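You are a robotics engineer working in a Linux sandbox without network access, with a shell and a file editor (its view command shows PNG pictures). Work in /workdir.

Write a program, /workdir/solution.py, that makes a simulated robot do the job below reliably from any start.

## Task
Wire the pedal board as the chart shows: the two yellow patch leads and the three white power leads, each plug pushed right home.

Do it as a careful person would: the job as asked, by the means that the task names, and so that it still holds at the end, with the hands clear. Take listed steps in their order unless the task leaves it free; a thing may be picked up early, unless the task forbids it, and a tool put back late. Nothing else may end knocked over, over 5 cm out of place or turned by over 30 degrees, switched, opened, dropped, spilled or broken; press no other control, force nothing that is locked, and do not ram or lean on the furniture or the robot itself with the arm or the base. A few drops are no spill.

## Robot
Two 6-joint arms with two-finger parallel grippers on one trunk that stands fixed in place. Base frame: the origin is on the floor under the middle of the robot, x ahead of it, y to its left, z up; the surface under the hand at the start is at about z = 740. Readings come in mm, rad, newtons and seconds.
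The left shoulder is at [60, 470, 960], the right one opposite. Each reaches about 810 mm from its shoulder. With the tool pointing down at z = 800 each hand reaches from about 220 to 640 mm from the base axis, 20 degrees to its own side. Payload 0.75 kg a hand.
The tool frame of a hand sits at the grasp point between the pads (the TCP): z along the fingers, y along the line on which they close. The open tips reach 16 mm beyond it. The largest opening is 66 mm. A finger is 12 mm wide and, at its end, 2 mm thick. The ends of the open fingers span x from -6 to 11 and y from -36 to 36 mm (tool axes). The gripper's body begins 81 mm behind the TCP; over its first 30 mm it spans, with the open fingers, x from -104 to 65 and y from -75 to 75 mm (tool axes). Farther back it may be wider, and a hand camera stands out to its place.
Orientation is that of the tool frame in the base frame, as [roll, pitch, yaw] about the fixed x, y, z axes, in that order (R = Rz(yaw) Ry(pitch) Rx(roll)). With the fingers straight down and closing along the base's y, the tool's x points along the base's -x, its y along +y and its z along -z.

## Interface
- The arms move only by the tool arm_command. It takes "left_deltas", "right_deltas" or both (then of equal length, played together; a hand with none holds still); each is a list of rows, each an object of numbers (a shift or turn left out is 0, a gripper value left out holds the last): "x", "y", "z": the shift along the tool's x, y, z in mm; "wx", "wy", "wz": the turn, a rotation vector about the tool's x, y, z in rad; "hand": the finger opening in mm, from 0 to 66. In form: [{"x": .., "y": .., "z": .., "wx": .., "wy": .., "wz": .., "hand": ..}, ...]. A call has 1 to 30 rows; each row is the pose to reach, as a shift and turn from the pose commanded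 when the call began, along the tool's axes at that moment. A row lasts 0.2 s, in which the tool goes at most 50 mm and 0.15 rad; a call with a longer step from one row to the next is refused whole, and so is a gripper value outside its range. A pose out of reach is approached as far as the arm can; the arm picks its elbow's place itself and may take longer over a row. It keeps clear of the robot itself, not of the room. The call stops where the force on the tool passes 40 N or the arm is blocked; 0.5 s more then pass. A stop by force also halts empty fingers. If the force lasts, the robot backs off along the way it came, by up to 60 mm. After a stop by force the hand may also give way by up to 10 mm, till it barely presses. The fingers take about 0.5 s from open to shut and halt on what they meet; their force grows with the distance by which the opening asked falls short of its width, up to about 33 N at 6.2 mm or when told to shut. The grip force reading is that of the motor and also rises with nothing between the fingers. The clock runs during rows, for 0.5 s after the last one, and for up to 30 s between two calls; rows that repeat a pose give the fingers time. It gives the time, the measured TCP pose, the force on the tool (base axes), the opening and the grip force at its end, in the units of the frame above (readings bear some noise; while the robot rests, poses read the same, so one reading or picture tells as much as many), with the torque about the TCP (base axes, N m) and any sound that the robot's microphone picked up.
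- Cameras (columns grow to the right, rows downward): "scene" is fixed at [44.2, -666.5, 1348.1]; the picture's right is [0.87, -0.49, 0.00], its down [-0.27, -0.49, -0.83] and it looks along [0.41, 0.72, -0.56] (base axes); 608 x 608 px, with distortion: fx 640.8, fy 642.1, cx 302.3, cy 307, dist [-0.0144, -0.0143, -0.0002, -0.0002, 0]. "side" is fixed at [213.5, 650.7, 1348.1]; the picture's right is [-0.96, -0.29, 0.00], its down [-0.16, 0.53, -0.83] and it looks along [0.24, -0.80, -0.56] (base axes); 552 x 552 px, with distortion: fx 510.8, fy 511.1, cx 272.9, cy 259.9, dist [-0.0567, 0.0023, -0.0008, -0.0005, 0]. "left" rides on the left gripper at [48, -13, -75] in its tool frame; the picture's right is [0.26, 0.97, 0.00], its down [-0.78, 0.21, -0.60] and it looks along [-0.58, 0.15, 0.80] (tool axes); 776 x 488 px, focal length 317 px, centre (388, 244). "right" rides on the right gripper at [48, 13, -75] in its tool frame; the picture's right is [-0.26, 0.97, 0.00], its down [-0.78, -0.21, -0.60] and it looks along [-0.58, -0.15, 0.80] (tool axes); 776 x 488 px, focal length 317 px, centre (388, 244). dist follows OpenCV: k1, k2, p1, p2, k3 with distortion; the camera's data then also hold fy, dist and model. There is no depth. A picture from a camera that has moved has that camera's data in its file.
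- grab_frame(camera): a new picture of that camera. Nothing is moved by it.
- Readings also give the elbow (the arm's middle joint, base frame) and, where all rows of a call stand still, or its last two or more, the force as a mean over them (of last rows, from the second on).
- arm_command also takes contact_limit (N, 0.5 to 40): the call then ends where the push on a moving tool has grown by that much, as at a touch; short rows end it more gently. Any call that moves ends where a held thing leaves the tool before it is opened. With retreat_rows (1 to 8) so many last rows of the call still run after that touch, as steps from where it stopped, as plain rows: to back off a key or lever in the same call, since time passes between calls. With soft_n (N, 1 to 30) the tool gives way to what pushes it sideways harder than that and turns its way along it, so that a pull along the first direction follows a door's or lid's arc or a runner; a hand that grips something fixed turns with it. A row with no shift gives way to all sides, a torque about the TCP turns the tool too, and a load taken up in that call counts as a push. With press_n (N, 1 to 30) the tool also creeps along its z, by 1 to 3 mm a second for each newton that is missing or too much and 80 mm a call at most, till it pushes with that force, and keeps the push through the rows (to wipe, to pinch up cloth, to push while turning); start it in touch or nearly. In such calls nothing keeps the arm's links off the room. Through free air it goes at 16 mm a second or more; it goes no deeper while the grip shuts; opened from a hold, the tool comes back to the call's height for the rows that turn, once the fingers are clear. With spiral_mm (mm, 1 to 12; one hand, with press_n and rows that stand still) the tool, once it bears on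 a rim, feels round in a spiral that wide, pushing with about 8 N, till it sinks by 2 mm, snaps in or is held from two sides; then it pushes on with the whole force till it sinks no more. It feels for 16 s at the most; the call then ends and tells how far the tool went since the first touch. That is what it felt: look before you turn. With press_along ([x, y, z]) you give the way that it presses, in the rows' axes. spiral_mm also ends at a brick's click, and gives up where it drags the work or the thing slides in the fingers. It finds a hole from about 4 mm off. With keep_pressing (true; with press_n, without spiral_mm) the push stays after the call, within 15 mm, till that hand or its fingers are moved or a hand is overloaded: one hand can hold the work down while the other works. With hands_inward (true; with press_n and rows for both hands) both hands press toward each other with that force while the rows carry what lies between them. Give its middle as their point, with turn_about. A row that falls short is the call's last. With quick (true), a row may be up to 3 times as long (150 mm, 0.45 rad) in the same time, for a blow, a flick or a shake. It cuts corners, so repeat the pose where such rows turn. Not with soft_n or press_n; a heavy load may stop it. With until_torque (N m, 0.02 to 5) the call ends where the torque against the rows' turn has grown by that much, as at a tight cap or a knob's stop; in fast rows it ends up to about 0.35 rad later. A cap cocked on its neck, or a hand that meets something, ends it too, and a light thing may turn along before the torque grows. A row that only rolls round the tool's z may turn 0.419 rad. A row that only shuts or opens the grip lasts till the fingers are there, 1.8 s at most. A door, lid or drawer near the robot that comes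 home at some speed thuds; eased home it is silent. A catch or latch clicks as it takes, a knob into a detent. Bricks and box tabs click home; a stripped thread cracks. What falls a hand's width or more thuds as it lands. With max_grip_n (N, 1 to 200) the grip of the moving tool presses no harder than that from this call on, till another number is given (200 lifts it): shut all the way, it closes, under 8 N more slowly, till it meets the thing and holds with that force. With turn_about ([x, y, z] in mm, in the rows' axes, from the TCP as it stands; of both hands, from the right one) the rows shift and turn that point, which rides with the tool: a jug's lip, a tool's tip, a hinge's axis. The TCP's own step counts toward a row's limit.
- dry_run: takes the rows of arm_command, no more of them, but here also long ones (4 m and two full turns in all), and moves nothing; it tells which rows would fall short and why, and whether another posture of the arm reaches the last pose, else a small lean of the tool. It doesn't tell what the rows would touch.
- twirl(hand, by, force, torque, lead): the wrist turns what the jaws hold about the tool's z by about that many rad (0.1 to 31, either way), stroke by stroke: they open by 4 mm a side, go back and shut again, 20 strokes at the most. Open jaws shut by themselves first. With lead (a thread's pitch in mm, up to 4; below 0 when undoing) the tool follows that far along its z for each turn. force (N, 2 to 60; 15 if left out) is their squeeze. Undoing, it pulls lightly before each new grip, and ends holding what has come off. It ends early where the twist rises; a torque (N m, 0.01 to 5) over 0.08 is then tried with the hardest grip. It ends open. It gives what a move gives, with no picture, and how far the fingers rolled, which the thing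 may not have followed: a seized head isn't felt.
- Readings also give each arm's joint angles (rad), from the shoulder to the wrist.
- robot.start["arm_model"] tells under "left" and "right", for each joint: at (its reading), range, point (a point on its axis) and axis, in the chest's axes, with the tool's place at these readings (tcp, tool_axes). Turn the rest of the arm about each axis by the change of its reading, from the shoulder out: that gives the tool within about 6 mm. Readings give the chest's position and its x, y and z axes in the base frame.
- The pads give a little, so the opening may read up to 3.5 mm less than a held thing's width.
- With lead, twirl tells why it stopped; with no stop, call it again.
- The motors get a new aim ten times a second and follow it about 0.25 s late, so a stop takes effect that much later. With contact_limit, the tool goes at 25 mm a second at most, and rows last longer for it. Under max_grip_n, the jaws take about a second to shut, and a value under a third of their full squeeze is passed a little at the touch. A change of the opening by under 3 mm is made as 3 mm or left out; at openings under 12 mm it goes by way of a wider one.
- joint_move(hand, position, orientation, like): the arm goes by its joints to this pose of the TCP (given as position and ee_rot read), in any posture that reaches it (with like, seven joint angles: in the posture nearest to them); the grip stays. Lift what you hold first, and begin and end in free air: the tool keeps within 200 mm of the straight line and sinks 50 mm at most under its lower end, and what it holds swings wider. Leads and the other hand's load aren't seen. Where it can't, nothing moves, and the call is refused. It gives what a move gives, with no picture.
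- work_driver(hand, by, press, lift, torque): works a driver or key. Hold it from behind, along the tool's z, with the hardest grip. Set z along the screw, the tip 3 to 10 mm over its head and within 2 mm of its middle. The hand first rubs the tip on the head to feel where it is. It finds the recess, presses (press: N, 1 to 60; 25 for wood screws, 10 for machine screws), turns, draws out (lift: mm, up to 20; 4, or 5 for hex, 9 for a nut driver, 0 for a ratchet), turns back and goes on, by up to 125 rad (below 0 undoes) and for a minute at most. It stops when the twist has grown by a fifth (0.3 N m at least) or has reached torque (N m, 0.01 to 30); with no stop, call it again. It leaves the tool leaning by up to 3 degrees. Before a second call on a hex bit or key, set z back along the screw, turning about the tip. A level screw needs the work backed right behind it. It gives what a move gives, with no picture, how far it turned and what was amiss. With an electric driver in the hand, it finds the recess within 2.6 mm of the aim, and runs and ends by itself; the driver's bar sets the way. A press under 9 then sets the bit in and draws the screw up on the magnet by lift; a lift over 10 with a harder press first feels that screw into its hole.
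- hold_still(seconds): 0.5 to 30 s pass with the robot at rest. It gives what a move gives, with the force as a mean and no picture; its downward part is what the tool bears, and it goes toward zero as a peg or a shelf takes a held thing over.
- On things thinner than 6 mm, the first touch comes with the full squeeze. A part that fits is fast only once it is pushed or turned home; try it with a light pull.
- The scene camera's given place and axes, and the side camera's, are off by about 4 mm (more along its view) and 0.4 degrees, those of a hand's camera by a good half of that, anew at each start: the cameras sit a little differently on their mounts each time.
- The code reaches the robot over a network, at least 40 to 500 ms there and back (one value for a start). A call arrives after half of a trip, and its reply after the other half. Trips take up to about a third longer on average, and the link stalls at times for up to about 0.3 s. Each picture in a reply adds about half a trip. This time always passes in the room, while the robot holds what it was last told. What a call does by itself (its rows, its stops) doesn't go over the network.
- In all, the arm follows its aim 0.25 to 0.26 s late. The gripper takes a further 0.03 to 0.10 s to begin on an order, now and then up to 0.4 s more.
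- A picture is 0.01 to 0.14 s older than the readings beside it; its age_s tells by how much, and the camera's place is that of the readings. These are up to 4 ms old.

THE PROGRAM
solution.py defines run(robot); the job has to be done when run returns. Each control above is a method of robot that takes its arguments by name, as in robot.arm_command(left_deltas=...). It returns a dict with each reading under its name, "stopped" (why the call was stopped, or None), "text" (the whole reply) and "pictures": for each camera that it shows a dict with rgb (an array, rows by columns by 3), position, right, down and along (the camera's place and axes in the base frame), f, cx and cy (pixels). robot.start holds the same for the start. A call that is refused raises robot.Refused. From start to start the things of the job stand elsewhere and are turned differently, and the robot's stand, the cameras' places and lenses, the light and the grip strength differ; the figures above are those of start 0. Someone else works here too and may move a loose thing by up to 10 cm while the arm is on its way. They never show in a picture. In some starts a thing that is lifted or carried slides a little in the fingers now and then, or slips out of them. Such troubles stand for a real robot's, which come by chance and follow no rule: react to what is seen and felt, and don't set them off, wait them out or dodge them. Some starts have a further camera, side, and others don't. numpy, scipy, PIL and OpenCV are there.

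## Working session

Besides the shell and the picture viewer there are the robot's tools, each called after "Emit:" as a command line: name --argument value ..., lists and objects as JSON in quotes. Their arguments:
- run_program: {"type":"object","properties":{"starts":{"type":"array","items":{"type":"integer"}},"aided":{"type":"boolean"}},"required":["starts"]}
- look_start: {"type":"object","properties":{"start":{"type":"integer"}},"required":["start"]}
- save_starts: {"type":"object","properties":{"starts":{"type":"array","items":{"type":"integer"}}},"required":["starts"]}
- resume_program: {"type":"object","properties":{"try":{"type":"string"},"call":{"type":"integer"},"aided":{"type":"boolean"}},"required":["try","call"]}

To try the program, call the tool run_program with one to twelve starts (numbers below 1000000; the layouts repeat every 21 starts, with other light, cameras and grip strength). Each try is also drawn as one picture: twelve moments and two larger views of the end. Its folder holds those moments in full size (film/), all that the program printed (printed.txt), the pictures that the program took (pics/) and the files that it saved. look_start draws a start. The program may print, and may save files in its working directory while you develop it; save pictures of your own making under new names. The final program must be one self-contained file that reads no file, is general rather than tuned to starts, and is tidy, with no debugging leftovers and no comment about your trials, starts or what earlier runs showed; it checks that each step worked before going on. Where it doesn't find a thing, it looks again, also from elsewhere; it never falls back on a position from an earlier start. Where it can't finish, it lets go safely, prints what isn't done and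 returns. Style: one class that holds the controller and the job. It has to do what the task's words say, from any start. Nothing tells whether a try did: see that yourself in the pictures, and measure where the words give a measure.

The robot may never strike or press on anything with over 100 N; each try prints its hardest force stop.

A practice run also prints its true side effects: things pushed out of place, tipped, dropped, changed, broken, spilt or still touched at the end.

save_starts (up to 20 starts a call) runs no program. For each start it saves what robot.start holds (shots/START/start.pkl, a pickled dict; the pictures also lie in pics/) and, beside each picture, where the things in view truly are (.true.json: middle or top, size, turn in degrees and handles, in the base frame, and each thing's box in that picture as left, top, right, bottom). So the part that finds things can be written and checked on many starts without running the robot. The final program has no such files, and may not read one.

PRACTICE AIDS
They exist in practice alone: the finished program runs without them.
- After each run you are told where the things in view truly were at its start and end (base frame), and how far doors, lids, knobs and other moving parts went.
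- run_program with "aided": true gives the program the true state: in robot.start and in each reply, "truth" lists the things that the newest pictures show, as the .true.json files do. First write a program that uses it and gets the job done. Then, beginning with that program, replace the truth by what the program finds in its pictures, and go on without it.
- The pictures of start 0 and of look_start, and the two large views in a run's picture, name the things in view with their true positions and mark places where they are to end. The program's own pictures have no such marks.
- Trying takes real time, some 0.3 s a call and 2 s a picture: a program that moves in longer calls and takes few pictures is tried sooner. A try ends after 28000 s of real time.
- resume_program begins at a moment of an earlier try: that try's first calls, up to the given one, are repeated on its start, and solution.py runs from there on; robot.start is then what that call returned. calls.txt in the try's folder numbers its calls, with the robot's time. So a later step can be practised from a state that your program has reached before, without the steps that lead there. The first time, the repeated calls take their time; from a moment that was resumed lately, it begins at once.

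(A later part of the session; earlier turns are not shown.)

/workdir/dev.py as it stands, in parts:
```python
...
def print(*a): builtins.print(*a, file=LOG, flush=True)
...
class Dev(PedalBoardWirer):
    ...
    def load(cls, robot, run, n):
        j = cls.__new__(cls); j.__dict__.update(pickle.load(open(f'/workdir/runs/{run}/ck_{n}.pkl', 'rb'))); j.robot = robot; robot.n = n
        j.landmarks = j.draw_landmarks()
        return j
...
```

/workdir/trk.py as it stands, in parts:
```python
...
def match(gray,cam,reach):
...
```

```bash
cd /workdir && sed -n '/^WIRE 313/,/^WIRE 351/p' runs/022_start11/log.txt | cut -c1-170; sed -n '/^WIRE 165/,/^WIRE 211/p' runs/022_start11/log.txt | cut -c1-170 | head -40
```

```text
WIRE 313 CHORUS OUT -105.0 real 820
 PICK 313 left tilt 30 at [-157 -62 54]
    look 316 left m=4 tcp [-165.5 -74.8 25.5] corr [-0.4 0.1 -0.9] [1 3 -1] board [1.2 63.8 3.6] -60.9
     fit yellow [-157.4 -63.6 -39.5] [54.3 0.4] 1.0
    look 318 left m=4 tcp [-164.6 -76.3 -7.4] corr [0.0 0.1 -0.0] [0 0 -1] board [1.2 63.8 3.5] -60.8
     fit yellow [-157.4 -63.7 -39.6] [54.3 -0.5] 1.0
   picked -0.4 321 [-165.6 -75.3 -28.4]  F [-3.2 5.7 4.2] w 12.6 32.9
    look 324 left m=4 tcp [-58.4 -98.8 35.5] corr [0.2 0.5 -0.2] [2 -0 -1] board [1.2 63.8 3.6] -60.9
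     fit yellow [14.3 0.0 -10.3] [0.2 5.7] 0.75
    look 326 left m=3 tcp [-52.7 -104.8 11.7] corr [0.2 -0.1 -0.0] [1 -1 -2] board [1.2 63.9 3.6] -61.1
     fit yellow [14.8 -0.0 -10.5] [-0.1 6.7] 0.82
      at   329 [0.0 0.2 0.0] [0.1 0.1] F [-4.5 5.7 1.5] w 12.6 32.6
      F  4 330 [2.1 1.7 -0.1] [-0.1 0.0] F [-5.5 3.1 0.2] w 12.6 32.7
      F  7 331 [2.5 1.1 0.2] [-0.3 0.1] F [-9.3 2.8 -0.6] w 12.6 32.6
      F 10 332 [4.1 0.0 0.9] [-0.6 0.2] F [-11.5 0.7 -2.0] w 12.6 33.1
      F 13 333 [9.6 0.4 3.3] [-0.4 0.4] F [-16.0 3.0 0.2] w 12.6 33.4
      F 13 334 [10.0 -0.5 2.9] [-0.5 -0.2] F [-20.2 7.0 3.4] w 12.6 33.2
      F 16 335 [10.1 -0.9 2.8] [-0.3 -0.4] F [-25.5 8.6 4.6] w 12.6 32.6
      F 19 336 [10.2 -1.0 2.7] [-0.1 -0.5] F [-29.8 11.8 5.5] w 12.6 32.9
      F 22 337 [10.4 -1.2 2.7] [-0.1 -0.6] F [-30.7 9.8 3.9] w 12.6 32.8
      F 25 338 [10.6 -1.4 2.4] [0.3 -0.7] F [-32.4 10.8 3.5] w 12.6 32.7
      F 28 339 [10.7 -1.6 2.4] [0.4 -0.7] F [-34.3 14.2 2.7] w 12.6 32.5
      F 31 340 [13.5 -2.5 2.3] [0.4 -0.3] F [-33.4 13.2 -0.4] w 12.6 33.3
      F 31 341 [16.7 -3.1 2.2] [0.5 -0.2] F [-33.0 13.5 -0.7] w 12.6 33.2
      F 31 342 [22.6 -4.0 2.8] [0.5 0.1] F [-19.3 3.1 -8.6] w 12.6 33.2
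      F 31 343 [28.7 -5.1 3.4] [0.7 0.4] F [-23.4 5.5 -5.9] w 12.6 32.9
      F 31 344 [34.0 -6.5 3.4] [0.8 0.3] F [-24.4 6.5 -6.9] w 12.6 33.0
      F  0 345 [33.7 -5.1 3.0] [0.9 -0.2] F [-7.7 6.3 0.2] w 12.6 33.3
 PUSH True snap False n 16 max 31 roll -10 q [0.85 1.04 0.79 -0.20 0.96 1.01] 345 [33.7 -5.1 3.0] [0.9 -0.2] F [-7.7 6.3 0.2] w 12.6 33.3
    look 346 left m=0 tcp [-9.7 -108.6 15.1] corr [0.0 0.0 0.0] [0 0 0] board [1.2 63.9 3.6] -61.1
     fit yellow [13.6 0.0 -11.9] [0.5 2.8] 0.8
 FAST 346 True
  find_board 351 right True [16.1 57.8 3.6] 0.7
    look 351 right m=0 tcp [-128.7 -215.0 140.7] corr [-28.8 12.8 -0.3] [-0 0 -62] board [16.1 57.8 3.6] 0.7
     seen y[-43 -165 343]1.00/163 | gaps y-25:-0.3 w105:-0.5 w25:-0.4 w-65:0.0 w65:-0.2 w-195:-0.1
  loose y[-43 -165 343]>-155
  forecast 1.22 now 1.22
WIRE 351 DELAY IN -155.0 real 915
WIRE 165 CHORUS IN -25.0 real 490
 PICK 165 left tilt 40 at [-93 98 31]
    look 168 left m=4 tcp [-106.8 88.2 28.0] corr [0.5 -0.0 0.4] [-1 -1 0] board [1.0 64.0 4.2] -61.5
     fit yellow [-92.6 97.8 -39.7] [30.7 0.5] 0.86
    look 170 left m=5 tcp [-107.5 89.8 -8.6] corr [0.3 0.2 -0.5] [-1 0 1] board [1.0 64.0 4.3] -61.4
     fit yellow [-92.5 97.9 -40.0] [30.9 -1.4] 1.0
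   picked 0.1 173 [-106.4 88.5 -28.3]  F [-1.9 2.0 1.4] w 12.3 33.2
    look 176 left m=10 tcp [-66.6 -22.3 37.1] corr [0.1 -0.4 0.3] [-0 -1 -2] board [1.0 64.0 4.3] -61.4
     fit yellow [16.5 -0.0 -11.5] [0.3 0.5] 0.8
    look 178 left m=4 tcp [-57.2 -23.2 8.6] corr [0.0 -0.1 0.3] [-1 -0 0] board [1.0 64.0 4.3] -61.4
     fit yellow [16.3 -0.1 -11.2] [0.3 1.2] 0.77
      at   181 [0.4 -1.0 0.2] [0.0 -0.2] F [-3.4 3.5 0.7] w 12.3 32.9
      F  4 182 [2.8 1.4 0.8] [0.4 0.0] F [-5.0 0.7 0.3] w 12.3 32.8
      F  7 183 [3.2 0.8 0.8] [-0.4 0.0] F [-7.9 0.6 -1.3] w 12.3 32.9
      F 10 184 [8.5 0.7 1.9] [-0.5 0.3] F [-7.4 -0.9 -1.4] w 12.9 32.8
      F 10 185 [10.1 -0.1 1.7] [-0.2 0.0] F [-15.8 4.6 3.2] w 12.6 32.8
      F 13 186 [10.3 -0.8 1.5] [0.1 -0.2] F [-24.4 8.0 6.1] w 12.6 33.2
      F 16 187 [10.4 -1.0 1.3] [0.2 -0.5] F [-27.2 9.2 6.7] w 12.6 32.8
      F 19 188 [10.8 -1.4 1.0] [0.3 -0.5] F [-29.6 8.4 6.0] w 12.6 33.0
      F 22 189 [11.0 -1.4 0.8] [0.8 -0.5] F [-31.4 4.4 5.3] w 12.6 33.4
      F 25 190 [11.1 -1.6 0.7] [0.6 -0.5] F [-34.3 8.1 5.5] w 12.6 33.1
      F 28 191 [11.3 -1.7 0.8] [0.7 -0.5] F [-35.6 9.3 5.4] w 12.6 33.1
      F 31 192 [11.4 -2.0 0.6] [0.7 -0.5] F [-37.3 10.8 4.8] w 12.6 33.4
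      F  0 193 [11.1 -0.6 1.1] [0.6 -0.3] F [-6.6 6.0 2.6] w 12.6 33.0
 PUSH True snap False n 12 max 31 roll 0 q [0.88 0.77 1.44 -0.85 0.69 1.53] 193 [11.1 -0.6 1.1] [0.6 -0.3] F [-6.6 6.0 2.6] w 12.6 33.0
    look 194 left m=3 tcp [-35.2 -25.9 13.1] corr [-0.2 0.0 0.3] [-0 -0 1] board [1.4 63.8 4.4] -62.1
     fit yellow [15.6 -0.0 -10.6] [0.9 -4.0] 0.73
      at   194 [10.0 -0.2 -0.8] [1.3 -5.5] F [-6.6 6.0 2.6] w 12.6 33.0
      F 13 195 [18.9 -0.2 0.0] [0.5 -0.1] F [-6.2 -4.2 -4.4] w 12.6 32.6
      F 13 196 [20.0 -0.6 0.1] [-0.1 0.0] F [-12.9 2.4 0.5] w 12.6 32.9
      F 16 197 [21.1 -0.8 -0.1] [0.1 -0.0] F [-16.9 0.8 1.4] w 12.6 33.1
      F 19 198 [23.3 -1.0 -0.2] [-0.2 -0.1] F [-17.5 0.5 -1.5] w 12.6 32.7
      F 19 199 [27.4 -0.7 0.0] [-0.0 0.1] F [-16.5 -0.3 -1.3] w 12.6 33.4
      F 19 SNAP 200 [31.2 -0.5 -0.1] [-0.2 0.2] F [-14.5 -1.7 -2.5] w 12.6 32.8
      F 18 SNAP 201 [31.5 -0.6 -0.5] [0.1 -0.1] F [-23.5 4.6 5.3] w 12.6 33.1
      F  0 SNAP 202 [31.2 0.4 -0.2] [0.4 -0.1] F [-6.6 5.8 3.3] w 12.6 32.5
 PUSH True snap True n 8 max 19 roll 0 q [0.87 0.81 1.43 -1.04 0.65 1.67] 202 [31.2 0.4 -0.2] [0.4 -0.1] F [-6.6 5.8 3.3] w 12.6 32.5
    look 206 left m=16 tcp [-147.8 130.7 142.5] corr [-0.3 -0.4 0.2] [-1 0 -0] board [1.4 63.9 4.4] -62.4
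     seen w[-66 238 6]1.00/201 y[-113 138 53]1.00/194 w[-61 190 6]0.98/190 w[-167 385 273]0.64/64 | gaps w25:-0.4 w-65:-0.3 w65:-0.2 w-195:-0.5
    look 208 left m=22 tcp [-215.0 -73.6 138.9] corr [-0.5 0.3 -0.9] [3 2 -1] board [1.3 64.0 4.2] -62.3
```

```bash
cd /workdir && sed -n '/^WIRE 2[0-9][0-9] CHORUS IN/,/^WIRE/p' runs/022_start17/log.txt | cut -c1-170 | head -50; sed -n '/^WIRE 276/,/^INSPECT/p' runs/022_start15/log.txt | cut -c1-170 | head -60
```

```text
WIRE 224 CHORUS IN -25.0 real 569
 PICK 224 left tilt 40 at [-144 80 343]
    look 227 left m=3 tcp [-158.8 86.4 28.5] corr [1.5 1.9 -0.9] [5 1 4] board [1.8 -54.7 3.4] -47.4
     fit yellow [-144.1 80.7 -39.9] [343.4 0.7] 0.91
    look 229 left m=3 tcp [-160.7 86.7 -7.9] corr [0.1 0.0 0.2] [-0 -0 0] board [1.7 -54.5 3.4] -47.1
     fit yellow [-144.1 80.5 -40.0] [343.6 0.1] 1.0
   picked -0.3 232 [-160.8 84.9 -28.7]  F [-2.8 3.9 3.0] w 12.9 24.0
    look 235 left m=4 tcp [-62.8 -19.1 33.7] corr [0.6 -1.2 0.5] [-2 2 -4] board [0.3 -53.0 3.3] -44.6
     fit yellow [16.7 -0.1 -10.4] [0.1 0.8] 0.61
    look 237 left m=3 tcp [-56.7 -20.3 6.8] corr [-0.1 -0.1 -0.0] [0 0 -1] board [0.1 -52.8 3.3] -44.2
     fit yellow [16.7 -0.1 -10.2] [-0.1 1.4] 0.7
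      at   240 [-0.7 -1.3 -0.5] [0.2 -0.0] F [-4.2 5.4 0.8] w 12.9 23.9
      F  4 241 [2.8 0.8 -0.2] [0.1 0.2] F [-4.8 1.7 1.6] w 12.9 24.0
      F  7 242 [5.0 0.3 0.3] [-0.4 0.2] F [-7.0 3.4 -0.5] w 12.9 24.1
! STOP 243 stopped in row 3 (left hand): the force on the tool passed its limit at 40 N (the readings are from after the stop); the commanded pose is now the measured one
! TEXT 243 stopped in row 3 (left hand): the force on the tool passed its limit at 40 N (the readings are from after the stop); the commanded pose is now the measured one
      F 10 243 [9.4 0.8 1.7] [-0.6 0.0] F [-2.6 4.1 -0.2] w 12.6 24.3
      F  0 244 [10.0 1.2 5.2] [0.3 -0.0] F [-6.3 8.3 -3.2] w 12.6 23.9
 PUSH True snap False n 4 max 10 roll -10 q [0.98 1.01 0.95 -0.64 0.78 1.39] 244 [10.0 1.2 5.2] [0.3 -0.0] F [-6.3 8.3 -3.2] w 12.6 23.9
    look 245 left m=3 tcp [-36.5 -22.6 15.6] corr [-0.1 -0.5 -0.0] [-0 0 -1] board [0.2 -52.4 3.3] -43.2
     fit yellow [17.0 0.0 -14.4] [0.2 -0.2] 0.68
      at   245 [10.1 0.0 0.1] [0.3 -1.7] F [-6.3 8.3 -3.2] w 12.6 23.9
      F 13 246 [13.2 -0.7 1.1] [0.3 -0.3] F [-11.9 -2.1 -3.2] w 12.6 23.4
      F 13 247 [13.9 -0.7 1.0] [0.1 -0.5] F [-23.5 11.1 -2.9] w 12.6 24.0
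      F 16 248 [14.6 -0.8 0.6] [0.4 -0.6] F [-25.9 9.7 -3.4] w 12.9 23.7
      F 19 249 [16.2 -0.9 0.6] [0.4 -0.6] F [-22.8 7.8 -3.7] w 12.9 24.4
      F 22 250 [18.4 -1.2 1.2] [0.3 -0.4] F [-21.9 5.3 -3.8] w 12.9 23.6
      F 22 251 [18.7 -1.1 1.3] [0.1 -0.3] F [-24.6 7.6 -4.9] w 12.9 24.1
      F 25 252 [19.3 -1.4 1.4] [0.1 -0.5] F [-25.4 10.6 -5.6] w 12.9 24.4
      F 28 253 [20.3 -1.1 1.4] [0.1 -0.5] F [-30.5 16.9 -6.0] w 12.9 23.9
      F 28 254 [21.1 -1.3 1.6] [-0.0 -0.4] F [-31.4 17.5 -5.7] w 12.9 23.9
      F 28 255 [21.3 -1.3 1.6] [-0.0 -0.4] F [-29.2 13.1 -5.4] w 12.9 23.9
      F 31 256 [22.9 -1.8 2.2] [-0.2 -0.3] F [-27.5 13.7 -8.7] w 12.9 24.2
! STOP 257 stopped in row 3 (left hand): the held thing left the tool; the commanded pose is now the measured one
! TEXT 257 stopped in row 3 (left hand): the held thing left the tool; the commanded pose is now the measured one
      F 31 257 [36.5 -3.4 18.6] [-0.1 1.5] F [-3.4 4.9 0.2] w 0.0 17.3
      F  0 258 [40.5 -7.0 33.7] [-0.2 1.1] F [-5.0 6.5 1.1] w 0.0 17.0
 PUSH True snap False n 13 max 31 roll -10 q [0.95 1.04 0.79 -0.61 0.83 1.29] 258 [40.5 -7.0 33.7] [-0.2 1.1] F [-5.0 6.5 1.1] w 0.0 17.0
    look 259 left m=9 tcp [-8.5 -29.4 47.1] corr [-1.7 -0.4 0.3] [-2 -1 -2] board [1.9 -52.6 3.4] -40.9
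! SETBACK 259 ['insert', 'make_fast', 'make_fast', 'see_hold', 'check_grip']
Setback: the fingers do not hold the plug alone
    look 264 left m=19 tcp [-184.4 118.9 137.9] corr [-0.8 0.3 0.5] [2 2 4] board [1.6 -52.1 3.3] -41.9
     seen y[-130 143 64]1.00/165 w[-82 226 352]1.00/164 w[-82 419 271]0.64/138 w[-162 355 271]0.68/61 | gaps y-105:0.4 y-155:-0.4 w-65:-0.4 w65:-0.2
    look 267 right m=10 tcp [-101.6 -28.1 133.2] corr [0.5 0.2 -0.4] [-0 -1 1] board [1.3 -52.3 3.3] -42.0
     seen w[-49 -418 175]0.73/91 | gaps y-105:0.2 y-155:-0.4 w25:-0.1 w-65:0.1 w65:-0.2
    look 269 right m=13 tcp [-143.7 -69.9 132.7] corr [0.0 -0.3 -0.1] [-1 -0 1] board [1.2 -52.4 3.3] -42.6
     seen y[-130 143 64]1.00/114 y[-19 -21 182]0.61/113 | gaps y-105:0.2 y-155:0.1 w25:-0.1 w-65:0.2 w65:-0.2
    look 271 right m=19 tcp [-209.5 1.2 134.7] corr [-0.2 0.1 -0.6] [-2 0 -0] board [1.1 -52.5 3.2] -42.2
     seen y[-130 143 64]1.00/168 w[-75 273 -8]0.95/154 | gaps y-105:-0.1 y-155:0.1 w25:-0.3 w-65:-0.2 w65:-0.4
    look 273 right m=11 tcp [-84.8 -136.9 136.7] corr [0.8 0.4 0.7] [2 -2 -1] board [0.9 -52.6 3.1] -43.0
WIRE 276 DELAY 12 V -195.0 real 623
 PICK 276 right tilt 40 at [-154 -236 287]
    look 278 right m=0 tcp [-158.3 -218.4 27.5] corr [0.0 0.0 0.0] [0 0 0] board [-2.8 -97.3 5.1] -13.4
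     fit white [-153.1 -231.0 -40.4] [286.7 -0.1] 0.84
    look 280 right m=0 tcp [-158.1 -212.5 -7.5] corr [0.0 0.0 0.0] [0 0 0] board [-2.8 -97.3 5.1] -13.4
     fit white [-153.5 -230.8 -40.3] [286.6 -0.3] 0.98
   picked -0.0 283 [-157.2 -212.0 -28.5]  F [-2.9 -2.3 4.9] w 9.6 33.0
    look 286 right m=4 tcp [-41.9 -191.7 41.5] corr [-0.2 0.4 -0.5] [-1 1 2] board [-2.8 -97.3 5.0] -13.5
     fit white [18.3 -0.4 -11.8] [-0.2 0.4] 0.7
    look 288 right m=0 tcp [-36.5 -193.0 11.1] corr [0.0 0.0 0.0] [0 0 0] board [-2.8 -97.3 5.0] -13.5
     fit white [18.5 -0.4 -11.9] [-0.1 0.3] 0.7
      at   291 [-1.0 0.2 0.1] [-0.3 0.0] F [-5.9 -3.4 4.2] w 9.6 32.9
      F  4 292 [-0.7 0.0 0.1] [-0.1 0.0] F [-5.9 -1.9 3.7] w 9.6 33.1
      F  7 293 [0.8 -0.0 0.4] [-0.1 0.2] F [-5.2 1.1 -0.3] w 9.6 33.3
      F 10 294 [1.6 -0.2 0.4] [0.2 0.1] F [-9.1 1.2 0.0] w 9.6 32.6
      F 13 295 [2.3 -0.3 0.3] [0.3 0.1] F [-8.9 1.8 -1.9] w 9.6 33.1
      F  0 296 [2.6 -0.0 0.2] [-0.2 0.1] F [-3.3 -0.9 2.8] w 9.6 33.1
 PUSH False snap False n 5 max 13 roll -10 q [0.70 0.56 1.89 -1.30 0.56 1.71] 296 [2.6 -0.0 0.2] [-0.2 0.1] F [-3.3 -0.9 2.8] w 9.6 33.1
    look 299 right m=0 tcp [-36.8 -192.8 11.1] corr [0.0 0.0 0.0] [0 0 0] board [-2.8 -97.3 5.0] -13.5
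     fit white [18.5 -0.3 -11.7] [0.1 0.8] 0.73
      at   302 [-1.0 0.3 0.3] [-0.2 0.1] F [-6.5 -2.6 4.2] w 9.6 33.1
      F  4 303 [-0.1 0.1 0.7] [0.1 0.0] F [-4.1 -0.1 0.9] w 9.6 33.4
      F  7 304 [0.5 -0.1 0.6] [0.2 -0.0] F [-6.4 0.3 0.6] w 9.6 32.9
      F 10 305 [1.7 0.0 0.8] [0.2 0.1] F [-8.6 2.1 0.6] w 9.6 33.1
      F 13 306 [2.8 -0.1 0.7] [0.1 0.1] F [-9.0 1.8 -1.5] w 9.6 33.5
      F  0 307 [3.1 0.2 0.7] [0.0 0.1] F [-3.1 -0.9 2.6] w 9.6 33.5
 PUSH False snap False n 5 max 13 roll -10 q [0.70 0.56 1.88 -1.27 0.56 1.68] 307 [3.1 0.2 0.7] [0.0 0.1] F [-3.1 -0.9 2.6] w 9.6 33.5
    look 310 right m=0 tcp [-36.0 -192.6 13.9] corr [0.0 0.0 0.0] [0 0 0] board [-2.8 -97.3 5.0] -13.5
     fit white [18.3 -0.3 -11.6] [0.2 0.7] 0.73
      at   313 [-0.7 0.4 1.2] [-0.0 -0.0] F [-3.7 -2.1 1.1] w 9.6 32.6
      F  4 314 [0.4 0.2 1.4] [-0.2 0.1] F [-3.8 -0.2 0.9] w 9.6 33.0
      F  7 315 [1.0 0.1 1.4] [0.0 0.2] F [-5.7 0.8 -1.2] w 9.6 32.9
      F 10 316 [1.5 -0.0 1.4] [0.3 0.0] F [-8.9 -0.2 0.2] w 9.6 33.4
      F 13 317 [2.7 -0.0 1.3] [0.3 0.1] F [-9.7 1.7 -1.2] w 9.6 33.0
      F  0 318 [2.9 0.3 1.3] [0.1 0.0] F [-5.1 -2.6 2.5] w 9.6 33.1
 PUSH False snap False n 5 max 13 roll -10 q [0.70 0.56 1.88 -1.27 0.56 1.68] 318 [2.9 0.3 1.3] [0.1 0.0] F [-5.1 -2.6 2.5] w 9.6 33.1
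    look 321 right m=0 tcp [-36.5 -193.2 10.1] corr [0.0 0.0 0.0] [0 0 0] board [-2.8 -97.3 5.0] -13.5
     fit white [18.3 -0.3 -12.1] [0.0 -0.9] 0.73
      at   324 [-0.5 0.1 -1.5] [-0.2 -0.0] F [-8.2 -4.4 5.9] w 9.6 33.1
      F  4 325 [0.0 0.4 -1.1] [-0.6 0.2] F [-10.3 -1.3 5.1] w 9.6 33.1
      F  7 326 [0.9 -0.1 -1.0] [-0.2 0.1] F [-7.3 0.6 -0.7] w 9.8 32.7
      F 10 327 [2.7 0.1 -0.9] [0.3 0.1] F [-7.3 1.7 -0.6] w 9.6 32.9
      F 13 328 [3.3 -0.2 -1.0] [0.2 0.0] F [-11.1 -0.2 0.2] w 9.6 32.8
      F 16 SNAP 329 [8.0 -0.5 -0.4] [0.0 0.2] F [-8.2 2.9 -3.3] w 9.6 33.1
      F 16 SNAP 330 [8.5 -0.5 -0.6] [0.0 0.1] F [-18.5 -0.2 1.1] w 9.6 33.1
      F  0 SNAP 331 [8.5 -0.1 -0.5] [-0.0 -0.0] F [-5.4 -2.7 2.8] w 9.6 32.7
 PUSH True snap True n 7 max 16 roll -10 q [0.70 0.57 1.88 -1.34 0.56 1.75] 331 [8.5 -0.1 -0.5] [-0.0 -0.0] F [-5.4 -2.7 2.8] w 9.6 32.7
    look 335 right m=9 tcp [-109.4 -176.1 141.3] corr [-0.1 0.2 0.2] [1 -0 1] board [-2.8 -97.3 5.1] -13.4
     seen | gaps y-155:0.2 w-195:0.2
    look 337 right m=12 tcp [-111.9 -85.0 139.3] corr [-0.4 -0.1 -0.7] [-1 2 -1] board [-2.7 -97.2 5.1] -13.3
     seen | gaps y-105:-0.1 y-155:0.2 y-25:0.2 w-65:0.1 w-195:0.2
    look 339 right m=12 tcp [-121.0 34.1 137.7] corr [-0.8 -0.0 -1.1] [-3 1 -1] board [-2.5 -96.9 5.1] -12.9
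     seen | gaps y-105:-0.1 y-155:0.2 y-25:-0.2 w25:0.0 w-65:0.0 w65:0.0 w-195:0.2
    look 342 left m=13 tcp [-112.1 124.7 138.6] corr [-1.2 -0.0 -0.4] [2 2 -2] board [-2.5 -96.9 5.2] -12.8
     seen | gaps y-105:-0.1 y-155:0.2 y155:0.2 y-25:-0.2 w25:0.0 w-65:0.0 w195:0.1 w105:-0.1 w65:0.0 w-195:0.2
INSPECT 342 y-105:-0.1 y-155:0.2 y155:0.2 y-25:-0.2 w25:0.0 w-65:0.0 w195:0.1 w105:-0.1 w65:0.0 w-195:0.2
```

```bash
cd /workdir && cat > pp.py <<'E'
import sys,re,glob
kind=sys.argv[1]
for run in sys.argv[2:]:
  for d in sorted(glob.glob(f'runs/{run}_start*'),key=lambda s:int(s.split('start')[1])):
    k=None;seq=[];hold='';hand=''
    for l in open(d+'/log.txt'):
        m=re.match(r'(WIRE|RESEAT) \d+ (\w+) (\w+)',l)
        if m: k='y' if m[3] in('IN','OUT') else 'w'; name=m[2][0]+m[3][:2]
        m=re.match(r' PICK \d+ (\w)\w+ tilt (\d+)',l)
        if m: hand=m[1]+m[2]
        m=re.match(r'     fit \w+ \[(\S+) \S+ (\S+)\] \[\S+ (\S+)\]',l)
        if m: hold=m[2]
        m=re.match(r'      (at  |F +\d+)( SNAP)? +\d+ \[(\S+) (\S+) (\S+)\].*F \[(\S+) .* w \S+ (\S+)',l)
        if m:
            F=m[1].replace('F','').strip()
            seq.append(f"{F}{'!' if m[2] else ''}:{float(m[3]):.0f}/{float(m[5]):.1f}");g=m[7]
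        if l.startswith(' PUSH'):
            if k==kind:
                i=[j for j,s in enumerate(seq) if '!' in s]
                print(d[5:8]+'/'+d.split('start')[1],name,hand,f'g{float(g):.0f}',' '.join(seq[:i[0]+1] if i else seq))
            seq=[]
E
python3 pp.py y 022 | cut -c1-230
```

```text
022/2 COU r40 g27 at:1/-1.0 4:4/-0.2 7:10/1.4 10:13/0.9 10:16/0.4 10:18/0.4 13:18/0.1 16:18/0.1 19:19/0.0 22:20/-0.2 25:23/-0.2 25:27/0.1 25:30/-0.1 0!:30/0.1
022/2 DIN r40 g27 at:0/-0.7 4:3/0.5 7:8/0.4 10:14/0.2 10:19/0.2 10:20/0.1 13:21/-0.2 16:22/-0.3 19:26/0.0 19!:31/0.1
022/2 CIN l40 g27 at:0/-1.5 4:3/0.3 7:9/0.8 10:12/1.0 10:16/0.7 10:19/0.7 10:19/0.6 13:19/0.6 16:19/0.5 19:20/0.1 22:27/0.3 22!:32/0.0
022/2 FOU l40 g27 at:0/-0.2 4:3/-0.3 7:6/-0.1 10:11/0.7 10:13/0.5 10:17/0.6 10:18/0.6 13:19/0.3 16:19/0.3 19:20/0.2 22:22/0.1 25:26/-0.0 25:31/0.3 0:31/0.2
022/2 FOU l40 g27 at:29/-0.1 13!:31/0.2
022/2 COU r40 g27 at:30/0.5 13:31/-0.9 16:31/-1.1 19:31/-1.3 22:31/-1.2 0:30/-0.9
022/6 DIN r20 g31 at:-0/-0.5 4:3/0.6 7:10/1.7 10:13/1.2 10:18/1.1 10:19/0.3 13:21/0.1 13:24/-0.1 13:28/0.0 13!:31/-0.1
022/6 COU r20 g31 at:0/-0.1 4:3/0.3 7:10/2.3 10:13/0.7 10:19/0.4 10:20/0.1 13:21/-0.4 16:25/0.1 16:29/0.5 16!:31/0.0
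022/6 CIN r40 g31 at:-0/-1.1 4:4/0.0 7:8/0.2 10:13/0.5 10:15/0.4 10:18/0.4 10:19/0.0 13:20/0.0 16:21/-0.0 19:23/-0.1 19:25/0.0 19:28/0.1 19!:31/-0.0
022/6 FOU l30 g31 at:2/-0.0 4:4/1.0 7:11/1.1 10:13/0.8 10:18/0.3 10:19/0.3 13:19/0.2 16:20/-0.1 19:21/0.2 22:26/0.1 22!:32/0.1
022/7 FOU l40 g24 at:1/0.1 4:3/0.7 7:7/0.2 10:12/0.2 10:17/0.4 10:19/0.2 10:20/0.0 13:20/0.0 16:21/-0.4 19:22/-0.5 22:26/-0.2 22:29/-0.4 22!:32/-0.4
022/7 CIN l20 g24 at:0/-1.1 4:2/-0.7 7:3/-0.0 10:10/1.8 10:12/1.4 10:13/1.1 13:18/0.5 13:19/0.3 16:20/0.3 19:21/-0.4 22:27/-0.2 22!:31/-0.2
022/7 COU r40 g25 at:-0/-0.5 4:3/-0.0 7:10/0.2 10:18/0.1 10:20/0.1 13:23/-0.1 13:28/0.1 13!:31/-0.3
022/7 DIN r40 g25 at:0/-0.0 4:3/0.2 7:9/1.1 10:13/0.9 10:17/0.8 10:18/0.4 13:19/0.1 16:20/-0.0 19:21/-0.2 22:28/-0.1 22!:31/-0.1
022/8 DIN r40 g31 at:1/0.0 4:3/-0.1 7:4/0.0 10:10/2.0 10:13/0.9 10:17/0.8 10:18/0.6 13:19/0.4 16:21/0.1 19:26/0.0 19:29/0.3 19!:31/0.1
022/8 COU r20 g31 at:-0/-0.6 4:3/-0.4 7:4/0.1 10:11/2.8 10:12/1.6 13:13/1.4 16:17/1.0 16:19/0.7 19:20/0.3 22:26/0.3 22!:32/0.3
022/8 CIN r40 g31 at:0/-0.2 4:3/-0.6 7:5/0.4 10:11/1.9 10:13/1.5 13:14/1.2 16:18/0.7 16:20/0.5 19:20/0.4 22:21/0.2 25:26/0.0 25:30/0.2 0!:31/0.4
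022/8 FOU l40 g31 at:0/0.6 4:2/0.2 7:2/-0.4 10:7/0.4 10:12/0.5 10:17/0.3 10:17/0.1 13:18/-0.2 16:18/-0.5 19:20/-0.5 22:24/-0.6 22:28/-0.7 22!:31/-0.6
022/8 CIN r40 g31 at:28/-0.3 13:30/-0.6 16:30/-0.9 19:30/-0.9 22:30/-0.9 0:30/-0.7
022/8 CIN r40 g31 at:30/-0.1 13:30/-0.7 16:30/-0.9 19:30/-0.9 22:31/-0.8 0:30/-0.6
022/11 CIN l40 g33 at:0/0.2 4:3/0.8 7:3/0.8 10:8/1.9 10:10/1.7 13:10/1.5 16:10/1.3 19:11/1.0 22:11/0.8 25:11/0.7 28:11/0.8 31:11/0.6 0:11/1.1
022/11 CIN l40 g32 at:10/-0.8 13:19/0.0 13:20/0.1 16:21/-0.1 19:23/-0.2 19:27/0.0 19!:31/-0.1
022/11 FOU l40 g33 at:0/-0.0 4:3/0.1 7:3/0.0 10:9/0.9 10:13/0.6 10:17/0.7 10:18/0.4 13:18/0.1 16:20/0.1 19:23/-0.2 19:27/0.1 19!:30/-0.0
022/11 COU l30 g33 at:0/0.0 4:2/-0.1 7:2/0.2 10:4/0.9 13:10/3.3 13:10/2.9 16:10/2.8 19:10/2.7 22:10/2.7 25:11/2.4 28:11/2.4 31:14/2.3 31:17/2.2 31:23/2.8 31:29/3.4 31:34/3.4 0:34/3.0
022/11 DIN r40 g33 at:0/1.3 4:2/1.3 7:2/0.8 10:3/0.5 0:4/0.0
022/11 DIN r40 g33 at:0/-0.4 4:3/0.5 7:4/0.2 10:9/0.3 10:15/0.3 10:19/0.3 10:19/0.0 13:20/0.1 16:21/0.4 19:25/0.4 19:28/0.3 19!:31/0.2
022/11 COU r40 g33 at:0/-1.1 4:2/-0.0 7:5/0.5 10:11/0.3 10:18/0.7 10:19/0.6 13:20/0.4 16:21/0.4 19:24/0.6 19:27/0.5 19!:30/0.2
022/12 DIN r40 g27 at:0/0.2 4:2/0.6 7:4/0.3 10:10/1.2 10:13/0.9 10:18/0.5 10:19/0.2 13:20/0.0 16:21/-0.2 19:25/-0.3 19!:30/-0.2
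022/12 COU r30 g27 at:-1/-0.5 4:2/0.5 7:3/0.4 10:4/0.2 13:10/2.3 13:12/2.0 16:12/1.3 19:12/1.1 22:18/0.4 22:20/0.1 25:25/-0.0 25!:32/0.2
022/12 CIN r40 g27 at:1/-0.1 4:3/0.4 7:10/0.2 10:16/-0.2 10:20/-0.3 10:20/-0.4 13:23/-0.2 13:27/-0.5 13!:31/-0.3
022/12 FOU l40 g27 at:0/0.1 4:3/0.2 7:7/1.8 10:11/1.5 10:14/0.5 10:16/0.2 10:17/0.3 13:19/0.1 13:20/-0.2 16:21/-0.4 19:22/-0.5 22:26/-0.7 22:30/-0.5 22!:32/-0.7
022/13 DIN r40 g30 at:1/0.8 4:3/0.6 7:3/0.3 10:4/-0.1 13:10/0.7 13:14/0.7 13:19/0.5 13:19/0.3 16:20/0.3 19:20/-0.0 22:21/-0.1 25:22/-0.1 25:23/-0.2 25:27/0.1 25!:31/0.1
022/13 COU r30 g30 at:0/-0.0 4:3/0.5 7:7/0.3 10:12/0.5 10:16/0.6 10:19/0.5 10:19/0.3 13:19/0.0 16:20/-0.1 19:21/-0.3 22:25/-0.0 22:29/0.0 22!:32/0.0
022/13 CIN l40 g30 at:1/1.3 4:3/1.1 7:7/0.1 10:12/0.3 10:15/0.2 10:18/0.1 10:19/0.1 13:20/-0.1 16:21/-0.3 19:22/-0.0 22:25/-0.1 22:28/-0.0 22!:32/-0.0
022/13 FOU l40 g30 at:0/0.9 4:2/1.0 7:2/1.0 10:2/0.9 0:2/0.5
022/13 FOU l40 g30 at:1/1.4 4:2/1.2 7:2/0.8 10:2/0.8 0:2/1.4
022/13 FOU l40 g30 at:0/4.3 4:1/4.3 7:1/4.7 10:1/4.6 0:1/4.6
022/13 FOU l40 g30 at:1/-1.1 4:2/-1.0 7:4/0.2 10:10/2.9 10:10/2.7 13:11/2.5 16:11/2.4 19:14/2.2 19:16/1.9 19:18/2.1 22:20/2.2 22:23/2.2 22:26/2.3 22:30/2.4 22:32/2.2 22:35/2.1 0:35/1.9
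022/14 COU l40 g33 at:-0/-0.5 4:3/0.1 7:4/-0.2 10:11/0.1 10:16/0.1 10:18/-0.0 13:20/-0.2 16:23/-0.2 16:26/-0.1 16:29/-0.3 16!:31/-0.4
022/14 DIN l30 g33 at:-1/-0.5 4:3/0.5 7:3/0.3 10:10/2.7 10:10/1.8 13:11/1.2 16:12/-0.1 19:17/-0.8 19:18/-1.2 22:21/-1.4 22:26/-1.0 22!:32/-1.0
022/14 CIN l10 g32 at:0/-0.7 4:4/0.3 7:10/1.1 10:13/0.0 10:19/-0.2 10:20/-0.8 13:21/-0.9 16:26/-0.8 16!:32/-0.5
022/14 FOU l30 g33 at:0/0.1 4:3/0.8 7:5/0.7 10:10/0.6 10:15/0.5 10:19/0.3 10:19/-0.1 13:20/-0.2 16:21/-0.4 19:25/-0.4 19:30/-0.0 19!:32/-0.6
022/15 DIN r40 g33 at:-0/-0.6 4:1/-0.6 7:2/-0.1 10:4/-0.1 13:9/1.6 13:11/1.2 16:14/0.7 16:17/0.3 16:17/0.3 19:18/0.3 22:19/-0.1 25:21/0.1 25:24/-0.0 25:27/0.1 25:29/-0.1 0:30/0.3
022/15 DIN r40 g34 at:28/0.1 13!:30/0.1
022/15 COU r20 g34 at:1/-0.3 4:2/-0.1 7:3/0.6 10:7/1.8 10:11/2.5 10:13/1.2 10:17/1.0 10:18/0.9 13:18/0.7 16:18/0.6 19:20/0.5 22:26/0.6 22!:31/0.4
022/15 CIN r40 g33 at:0/0.4 4:2/0.8 7:4/0.1 10:10/0.5 10:15/0.6 10:19/0.5 10:20/0.4 13:20/0.3 16:20/0.0 19:24/0.2 19:27/0.1 19!:31/0.1
022/15 FOU l30 g33 at:0/0.1 4:3/0.6 7:4/0.4 10:11/0.5 10:15/0.5 10:18/0.2 10:19/0.4 13:19/0.4 16:20/0.1 19:20/0.2 22:21/-0.1 25:29/0.2 25!:32/-0.2
022/17 COU r40 g24 at:2/0.1 4:4/0.7 7:9/1.1 10:13/1.0 10:17/0.6 10:19/0.5 13:20/0.3 16:20/0.2 19:21/-0.3 22:22/-0.4 25:22/-0.5 28:26/-0.5 28:31/-0.5 0:31/-0.4
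022/17 COU r40 g24 at:28/-0.0 13!:30/0.0
022/17 DIN r40 g24 at:1/2.5 4:2/2.1 7:3/1.6 10:4/0.5 13:10/3.0 13:11/2.5 16:12/1.7 19:16/0.8 19:17/0.9 22:19/0.5 22:20/0.4 25:21/-0.0 25:26/0.0 25:30/-0.0 0:30/0.2
022/17 DIN r40 g24 at:27/0.0 13:28/0.1 16!:31/0.1
022/17 CIN l40 g24 at:-1/-0.5 4:3/-0.2 7:5/0.3 10:9/1.7 0:10/5.2
022/17 CIN l40 g17 at:10/0.1 13:13/1.1 13:14/1.0 16:15/0.6 19:16/0.6 22:18/1.2 22:19/1.3 25:19/1.4 28:20/1.4 28:21/1.6 28:21/1.6 31:23/2.2 31:36/18.6 0:40/33.7
022/17 FOU l40 g24 at:-0/0.0 4:2/0.3 7:3/0.0 10:10/1.2 10:12/0.9 10:16/0.8 10:18/0.3 13:18/0.3 16:19/0.2 19:20/-0.3 22:23/-0.1 22:26/0.0 22:30/0.2 22!:33/-0.2
022/18 DIN r40 g28 at:-0/0.8 4:2/-0.7 7:3/0.3 10:4/-0.3 13:10/2.4 13:13/0.9 13:16/0.6 13:18/0.4 16:20/-0.0 19:20/0.0 22:21/-0.0 25:25/-0.0 25:30/0.1 0:30/0.1
022/18 DIN r40 g28 at:29/-0.4 13!:31/-0.5
022/18 COU l30 g28 at:0/-0.1 4:3/0.9 7:8/1.1 10:11/1.3 10:15/1.1 10:18/0.8 10:18/0.7 13:19/0.5 16:20/0.4 19:22/0.3 19:26/0.4 19!:31/0.7
022/18 CIN l20 g28 at:1/-0.9 4:3/-0.5 7:3/-0.7 10:11/1.8 10:16/0.5 10:19/0.5 10:20/0.4 13:21/0.1 16:22/-0.1 19:29/0.3 19!:32/0.2
022/18 FOU l40 g28 at:0/-0.1 4:2/-0.1 7:4/1.1 10:10/1.9 10:12/1.4 10:15/1.0 10:17/1.1 13:17/0.8 16:18/0.9 19:19/0.5 22:20/0.3 25:21/0.3 25:25/0.6 25:28/0.3 25!:32/0.6
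022/20 COU r40 g31 at:2/0.7 4:3/0.4 7:8/0.3 10:13/0.3 10:18/0.2 10:19/0.5 13:20/-0.0 16:22/-0.1 19:24/0.1 19:27/-0.3 19!:31/-0.1
022/20 DIN r40 g31 at:0/0.3 4:3/0.4 7:4/0.1 10:10/1.2 10:14/0.7 10:18/0.7 10:18/0.4 13:20/0.3 16:20/0.1 19:21/-0.1 22:25/-0.1 22:28/0.0 22!:32/0.2
022/20 FOU l40 g31 at:0/0.0 4:3/0.8 7:7/-0.2 10:12/0.2 10:17/0.1 10:19/0.1 13:19/-0.2 16:21/-0.4 19:22/-0.5 22:27/-0.5 22:30/-0.7 22!:32/-0.8
022/20 CIN l30 g31 at:0/0.4 4:3/0.7 7:9/1.2 10:11/1.0 13:13/0.7 13:16/0.2 13:17/0.3 16:18/0.1 19:20/-0.1 19:21/-0.6 22:28/-0.6 22!:32/-0.5
```

```bash
cd /workdir && python3 pp.py w 022 021 | grep -v '!' | cut -c1-200; echo; python3 pp.py w 022 021 | grep  '!' | awk '{print $NF}' | cut -d'!' -f1 | sort -n | uniq -c; python3 pp.py y 021 | grep -v '!' | cut -c1-200;  sed -n '/^WIRE [0-9]* FUZZ OUT/,/^WIRE/p' runs/022_start13/log.txt | grep -v '      F' | cut -c1-170 | head -40
```

```text
022/6 D12 r30 g31 at:-0/-0.9 4:1/-0.3 7:2/-0.3 10:3/-0.2 13:3/-0.3 0:4/-0.3
022/8 D12 r40 g31 at:-1/-0.5 4:-0/-0.4 7:0/-0.5 10:1/-0.4 13:2/-0.3 0:3/-0.4
022/11 P9 l40 g33 at:-0/-0.0 4:1/0.3 7:1/0.2 10:2/0.4 13:2/0.2 0:2/0.1
022/13 P12 l30 g23 at:-0/-0.8 4:2/-0.8 7:4/-0.1 10:5/-0.4 13:6/-0.6 16:6/-0.7 19:6/-0.8 22:8/-0.8 25:19/3.0 0:19/6.6
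022/15 D12 r40 g33 at:-1/0.1 4:-1/0.1 7:1/0.4 10:2/0.4 13:2/0.3 0:3/0.2
022/15 D12 r40 g34 at:-1/0.3 4:-0/0.7 7:0/0.6 10:2/0.8 13:3/0.7 0:3/0.7
022/15 D12 r40 g33 at:-1/1.2 4:0/1.4 7:1/1.4 10:2/1.4 13:3/1.3 0:3/1.3
022/18 P18 l40 g28 at:-0/0.5 4:0/0.7 7:1/0.5 10:2/0.7 13:2/0.7 0:2/0.5
021/3 P12 r30 g26 at:-1/-0.9 4:-0/-1.0 7:2/-0.9 10:4/-1.0 10:4/-1.1 13:5/-1.3 16:5/-1.5 19:5/-1.6 22:5/-1.6 0:6/-2.0
021/6 F9 l30 g30 at:0/-5.7 4:1/-6.7 7:2/-7.1 10:3/-8.8 13:4/-12.0 16:7/-14.9 16:8/-16.0 19:10/-17.6 19:12/-18.6 22:14/-19.5 0:13/-23.4
021/6 D12 r30 g31 at:-0/-0.3 4:1/0.2 7:2/0.2 10:2/0.2 13:3/0.2 0:2/0.4
021/16 P18 l40 g25 at:6/0.4 13:8/0.0 16:8/-0.2 19:8/-0.4 22:9/-0.4 0:8/0.2
021/16 P18 l40 g26 at:8/0.4 13:9/-0.7 16:9/-1.0 19:9/-1.2 22:9/-1.2 0:9/-0.5

      5 10
     56 13
     71 16
     11 19
021/3 FOU l40 g26 at:1/0.3 4:3/0.1 7:5/-0.1 10:11/0.7 10:15/0.4 10:18/0.4 10:18/0.4 13:18/0.3 16:18/0.1 19:20/-0.0 22:20/-0.1 25:25/-0.3 25:29/0.1 0:29/-0.0
021/4 COU l40 g25 at:-0/0.2 4:2/0.8 7:3/0.7 10:5/0.8 13:11/2.8 13:11/2.2 16:12/2.2 19:12/1.7 22:14/1.1 25:18/0.9 25:19/0.6 25:21/0.1 25:22/0.3 25:25/0.4 25:29/0.4 0:29/0.2
021/4 FOU l40 g25 at:1/-0.3 4:3/0.9 7:4/0.8 10:9/1.1 10:12/0.9 10:15/0.8 10:18/0.6 10:19/0.4 13:19/-0.0 16:21/-0.1 19:23/0.2 19:25/-0.0 22:26/-0.3 25:29/-0.1 0:30/0.0
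021/5 FOU l40 g32 at:0/0.4 4:2/1.0 7:2/0.7 10:4/0.8 13:11/3.4 13:12/3.2 16:13/2.8 19:14/2.2 22:19/1.4 22:21/1.2 25:23/0.7 25:26/0.8 25:31/0.7 0:31/0.6
021/17 FOU l40 g24 at:0/0.1 4:2/0.7 7:2/0.6 10:3/0.1 0:4/-0.1
021/17 FOU l40 g24 at:1/0.7 4:3/0.8 7:3/0.6 10:10/1.6 10:13/1.2 10:16/1.1 10:18/1.2 13:18/0.7 16:19/0.3 19:20/0.3 22:21/0.1 25:21/-0.0 28:25/0.1 28:30/0.2 0:30/0.5
021/18 DIN r40 g29 at:-0/-0.9 4:3/0.5 7:3/0.5 10:4/-0.2 13:10/2.6 13:12/1.8 16:15/1.2 16:18/0.6 16:20/0.2 19:21/-0.1 22:22/0.1 25:26/0.3 25:29/0.2 0:29/0.4
021/18 COU l40 g28 at:-1/0.4 4:3/0.8 7:8/1.0 10:12/1.1 10:16/0.9 10:18/0.7 10:19/0.5 13:19/0.4 16:20/0.5 19:21/0.2 22:22/0.3 25:30/0.6 0:30/0.3
021/19 FOU l30 g33 at:0/-0.3 4:3/0.9 7:8/0.8 10:12/0.9 10:14/0.6 13:16/0.4 13:16/0.4 16:17/0.5 19:18/0.4 22:19/0.4 25:21/-0.0 25:22/-0.1 28:26/0.0 28:30/0.0 0:30/-0.1
WIRE 334 FUZZ OUT 155.0 real 849
 PICK 334 left tilt 40 at [-111 147 63]
    look 337 left m=3 tcp [-117.6 130.5 29.4] corr [0.5 0.5 0.5] [-2 -1 3] board [8.9 75.1 3.9] 76.3
     fit yellow [-110.9 147.1 -39.8] [63.0 1.1] 0.91
    look 339 left m=0 tcp [-120.4 131.6 -8.8] corr [0.0 0.0 0.0] [0 0 0] board [8.9 75.1 3.9] 76.3
     fit yellow [-111.2 146.8 -40.0] [63.0 0.3] 1.0
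   picked -0.0 342 [-118.8 128.5 -28.5]  F [-1.1 -0.9 1.0] w 12.8 30.2
    look 345 left m=7 tcp [-62.8 151.5 41.7] corr [-0.1 -0.2 0.4] [1 -0 -3] board [8.9 75.1 3.8] 76.3
     fit yellow [19.7 0.0 -11.2] [0.4 0.6] 0.8
    look 347 left m=3 tcp [-58.9 151.7 11.0] corr [-0.0 -0.1 -0.1] [0 -0 -1] board [8.9 75.1 3.9] 76.3
     fit yellow [19.9 0.1 -11.1] [0.4 1.3] 0.75
      at   350 [0.3 -0.5 0.9] [-0.1 -0.1] F [-2.2 1.9 1.5] w 12.8 30.3
 PUSH False snap False n 4 max 10 roll 10 q [0.70 0.52 1.96 -1.25 0.58 1.74] 354 [2.5 1.0 0.5] [0.1 -0.1] F [-3.5 1.7 0.6] w 12.5 30.3
    look 357 left m=2 tcp [-59.4 153.0 8.7] corr [0.0 -0.1 0.1] [-0 -0 -0] board [8.9 75.1 3.9] 76.3
     fit yellow [19.9 0.0 -11.1] [0.1 1.4] 0.75
      at   360 [0.6 -0.6 1.4] [0.2 0.1] F [-1.4 1.4 1.1] w 12.5 29.9
 PUSH False snap False n 4 max 10 roll 10 q [0.70 0.52 1.96 -1.25 0.59 1.75] 364 [2.5 0.4 1.4] [0.2 0.2] F [-1.3 0.1 -0.8] w 12.5 30.0
    look 367 left m=2 tcp [-59.2 154.4 10.3] corr [-0.1 0.1 -0.1] [0 0 0] board [8.9 75.1 3.9] 76.3
     fit yellow [19.6 -0.1 -11.1] [0.1 1.0] 0.75
      at   370 [0.4 -0.7 4.3] [0.0 0.0] F [-2.5 1.7 1.0] w 12.5 30.0
 PUSH False snap False n 4 max 10 roll 10 q [0.71 0.51 1.96 -1.24 0.60 1.74] 374 [0.6 -1.2 4.6] [0.2 -0.0] F [-5.4 1.9 0.9] w 12.5 29.5
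    look 377 left m=3 tcp [-57.4 153.1 10.9] corr [0.1 0.2 0.1] [1 -0 -0] board [8.9 75.1 3.9] 76.3
     fit yellow [19.6 -0.0 -11.0] [0.1 0.9] 0.75
      at   381 [0.7 0.4 -1.1] [0.2 0.2] F [-3.0 2.9 0.8] w 12.5 29.8
 PUSH True snap False n 16 max 22 roll 10 q [0.64 0.56 1.87 -1.22 0.57 1.64] 397 [35.0 4.9 1.9] [-0.1 0.0] F [-5.6 2.8 2.4] w 12.8 29.5
    look 398 left m=0 tcp [-14.4 158.2 13.1] corr [0.0 0.0 0.0] [0 0 0] board [8.9 75.1 3.9] 76.3
     fit yellow [18.4 -0.0 -12.2] [-0.2 -1.9] 0.75
 FAST 398 True
  find_board 402 left True [21.7 81.7 3.9] 19.2
    look 402 left m=0 tcp [-118.4 88.0 140.8] corr [-18.6 -12.2 -0.4] [1 1 57] board [21.7 81.7 3.9] 19.2
     seen w[-79 229 14]0.95/173 w[-91 275 15]0.98/169 w[-30 409 272]0.73/136 w[-11 59 186]0.68/130 | gaps y155:20.1 y-25:-0.4 y-105:-0.0 y-155:0.6 w25:0.0 w-65:0.2 w-195:
    look 404 left m=13 tcp [-89.4 138.0 138.5] corr [0.1 -0.0 0.0] [-0 -0 1] board [21.6 81.7 3.9] 19.1
     seen w[-90 275 14]0.98/159 w[-79 229 14]0.95/151 w[-29 405 275]0.61/99 w[-33 469 93]0.64/77 | gaps y155:20.3 y-25:-0.4 y-105:-0.0 y-155:0.6 w25:0.0 w-65:0.2 w-195:-0
    look 406 left m=15 tcp [-147.9 71.2 137.2] corr [-0.2 0.1 -0.1] [-0 0 -0] board [21.7 81.7 3.9] 19.6
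     seen w[-79 229 15]0.84/185 w[-91 275 15]0.98/157 w[-9 61 187]0.61/131 w[-116 389 269]0.70/61 | gaps y155:20.1 y-25:-0.4 y-105:-0.0 y-155:0.6 w25:0.1 w-65:0.2 w-195:-
    look 408 left m=11 tcp [-89.7 -0.7 138.8] corr [-0.2 -0.0 -0.3] [0 0 -1] board [21.8 81.7 3.9] 19.8
     seen w[-79 228 15]0.98/161 w[-91 275 15]0.98/153 | gaps y155:20.1 y-25:-0.4 y-105:-0.0 y-155:0.6 w25:0.2 w-65:0.2 w-195:-0.2
    look 410 left m=17 tcp [-209.2 159.3 143.2] corr [-0.0 0.3 0.1] [-2 -0 -0] board [21.8 81.2 3.9] 20.0
     seen w[-79 229 15]1.00/175 w[-90 275 14]1.00/166 w[-117 416 257]0.66/74 | gaps y155:19.4 y-25:-0.4 y-105:-0.0 y-155:0.6 w25:0.2 w-65:0.2 w-195:-0.2
    look 412 left m=11 tcp [-144.3 199.3 141.9] corr [0.2 0.2 0.2] [-0 -1 0] board [21.9 81.2 3.9] 20.2
```

```bash
cd /workdir && cat > st.py <<'E'
import glob,pickle,numpy as np
np.set_printoptions(linewidth=200,suppress=True,precision=1)
for d in sorted(glob.glob('runs/0[12]*_start*')):
    try: L=pickle.load(open(d+'/log.pkl','rb'))
    except Exception: continue
    for i,(n,name,kw,r) in enumerate(L):
        if r.get('stopped'):
            h=kw[0].split('_')[0] if name=='arm_command' else 'left'
            out=[]
            for m in L[i+1:i+6]:
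                if m[1]=='joint_move' or m[3].get('stopped'): break
                if 'go' in m[3] and m[3]['go']['hand']==h: out.append(m[3]['go']['miss'][:3])
            print(d[5:],n,r['stopped'][25:85],*out[:3])
E
python3 st.py | cut -c1-200 | tail -40
```

```text
019_start0 175 and): the arm was blocked; the commanded pose is now the mea
020_start19 280 and): the force on the tool passed its limit at 40 N (the re
020_start9 170 and): the force on the tool passed its limit at 46 N (the re
021_start6 217 nd): the force on the tool passed its limit at 48 N (the rea [ 5.7 -2.9  5.1]
022_start13 162 nd): the force on the tool passed its limit at 53 N (the rea [6.4 1.3 1.4]
022_start13 164 nd): the force on the tool passed its limit at 40 N (the rea [4.5 0.9 6.8]
022_start13 200 nd): the force on the tool passed its limit at 40 N (the rea [3.9 2.6 7.2]
022_start17 243 nd): the force on the tool passed its limit at 40 N (the rea
022_start17 257 nd): the held thing left the tool; the commanded pose is now [3.2 0.  8.7]
```

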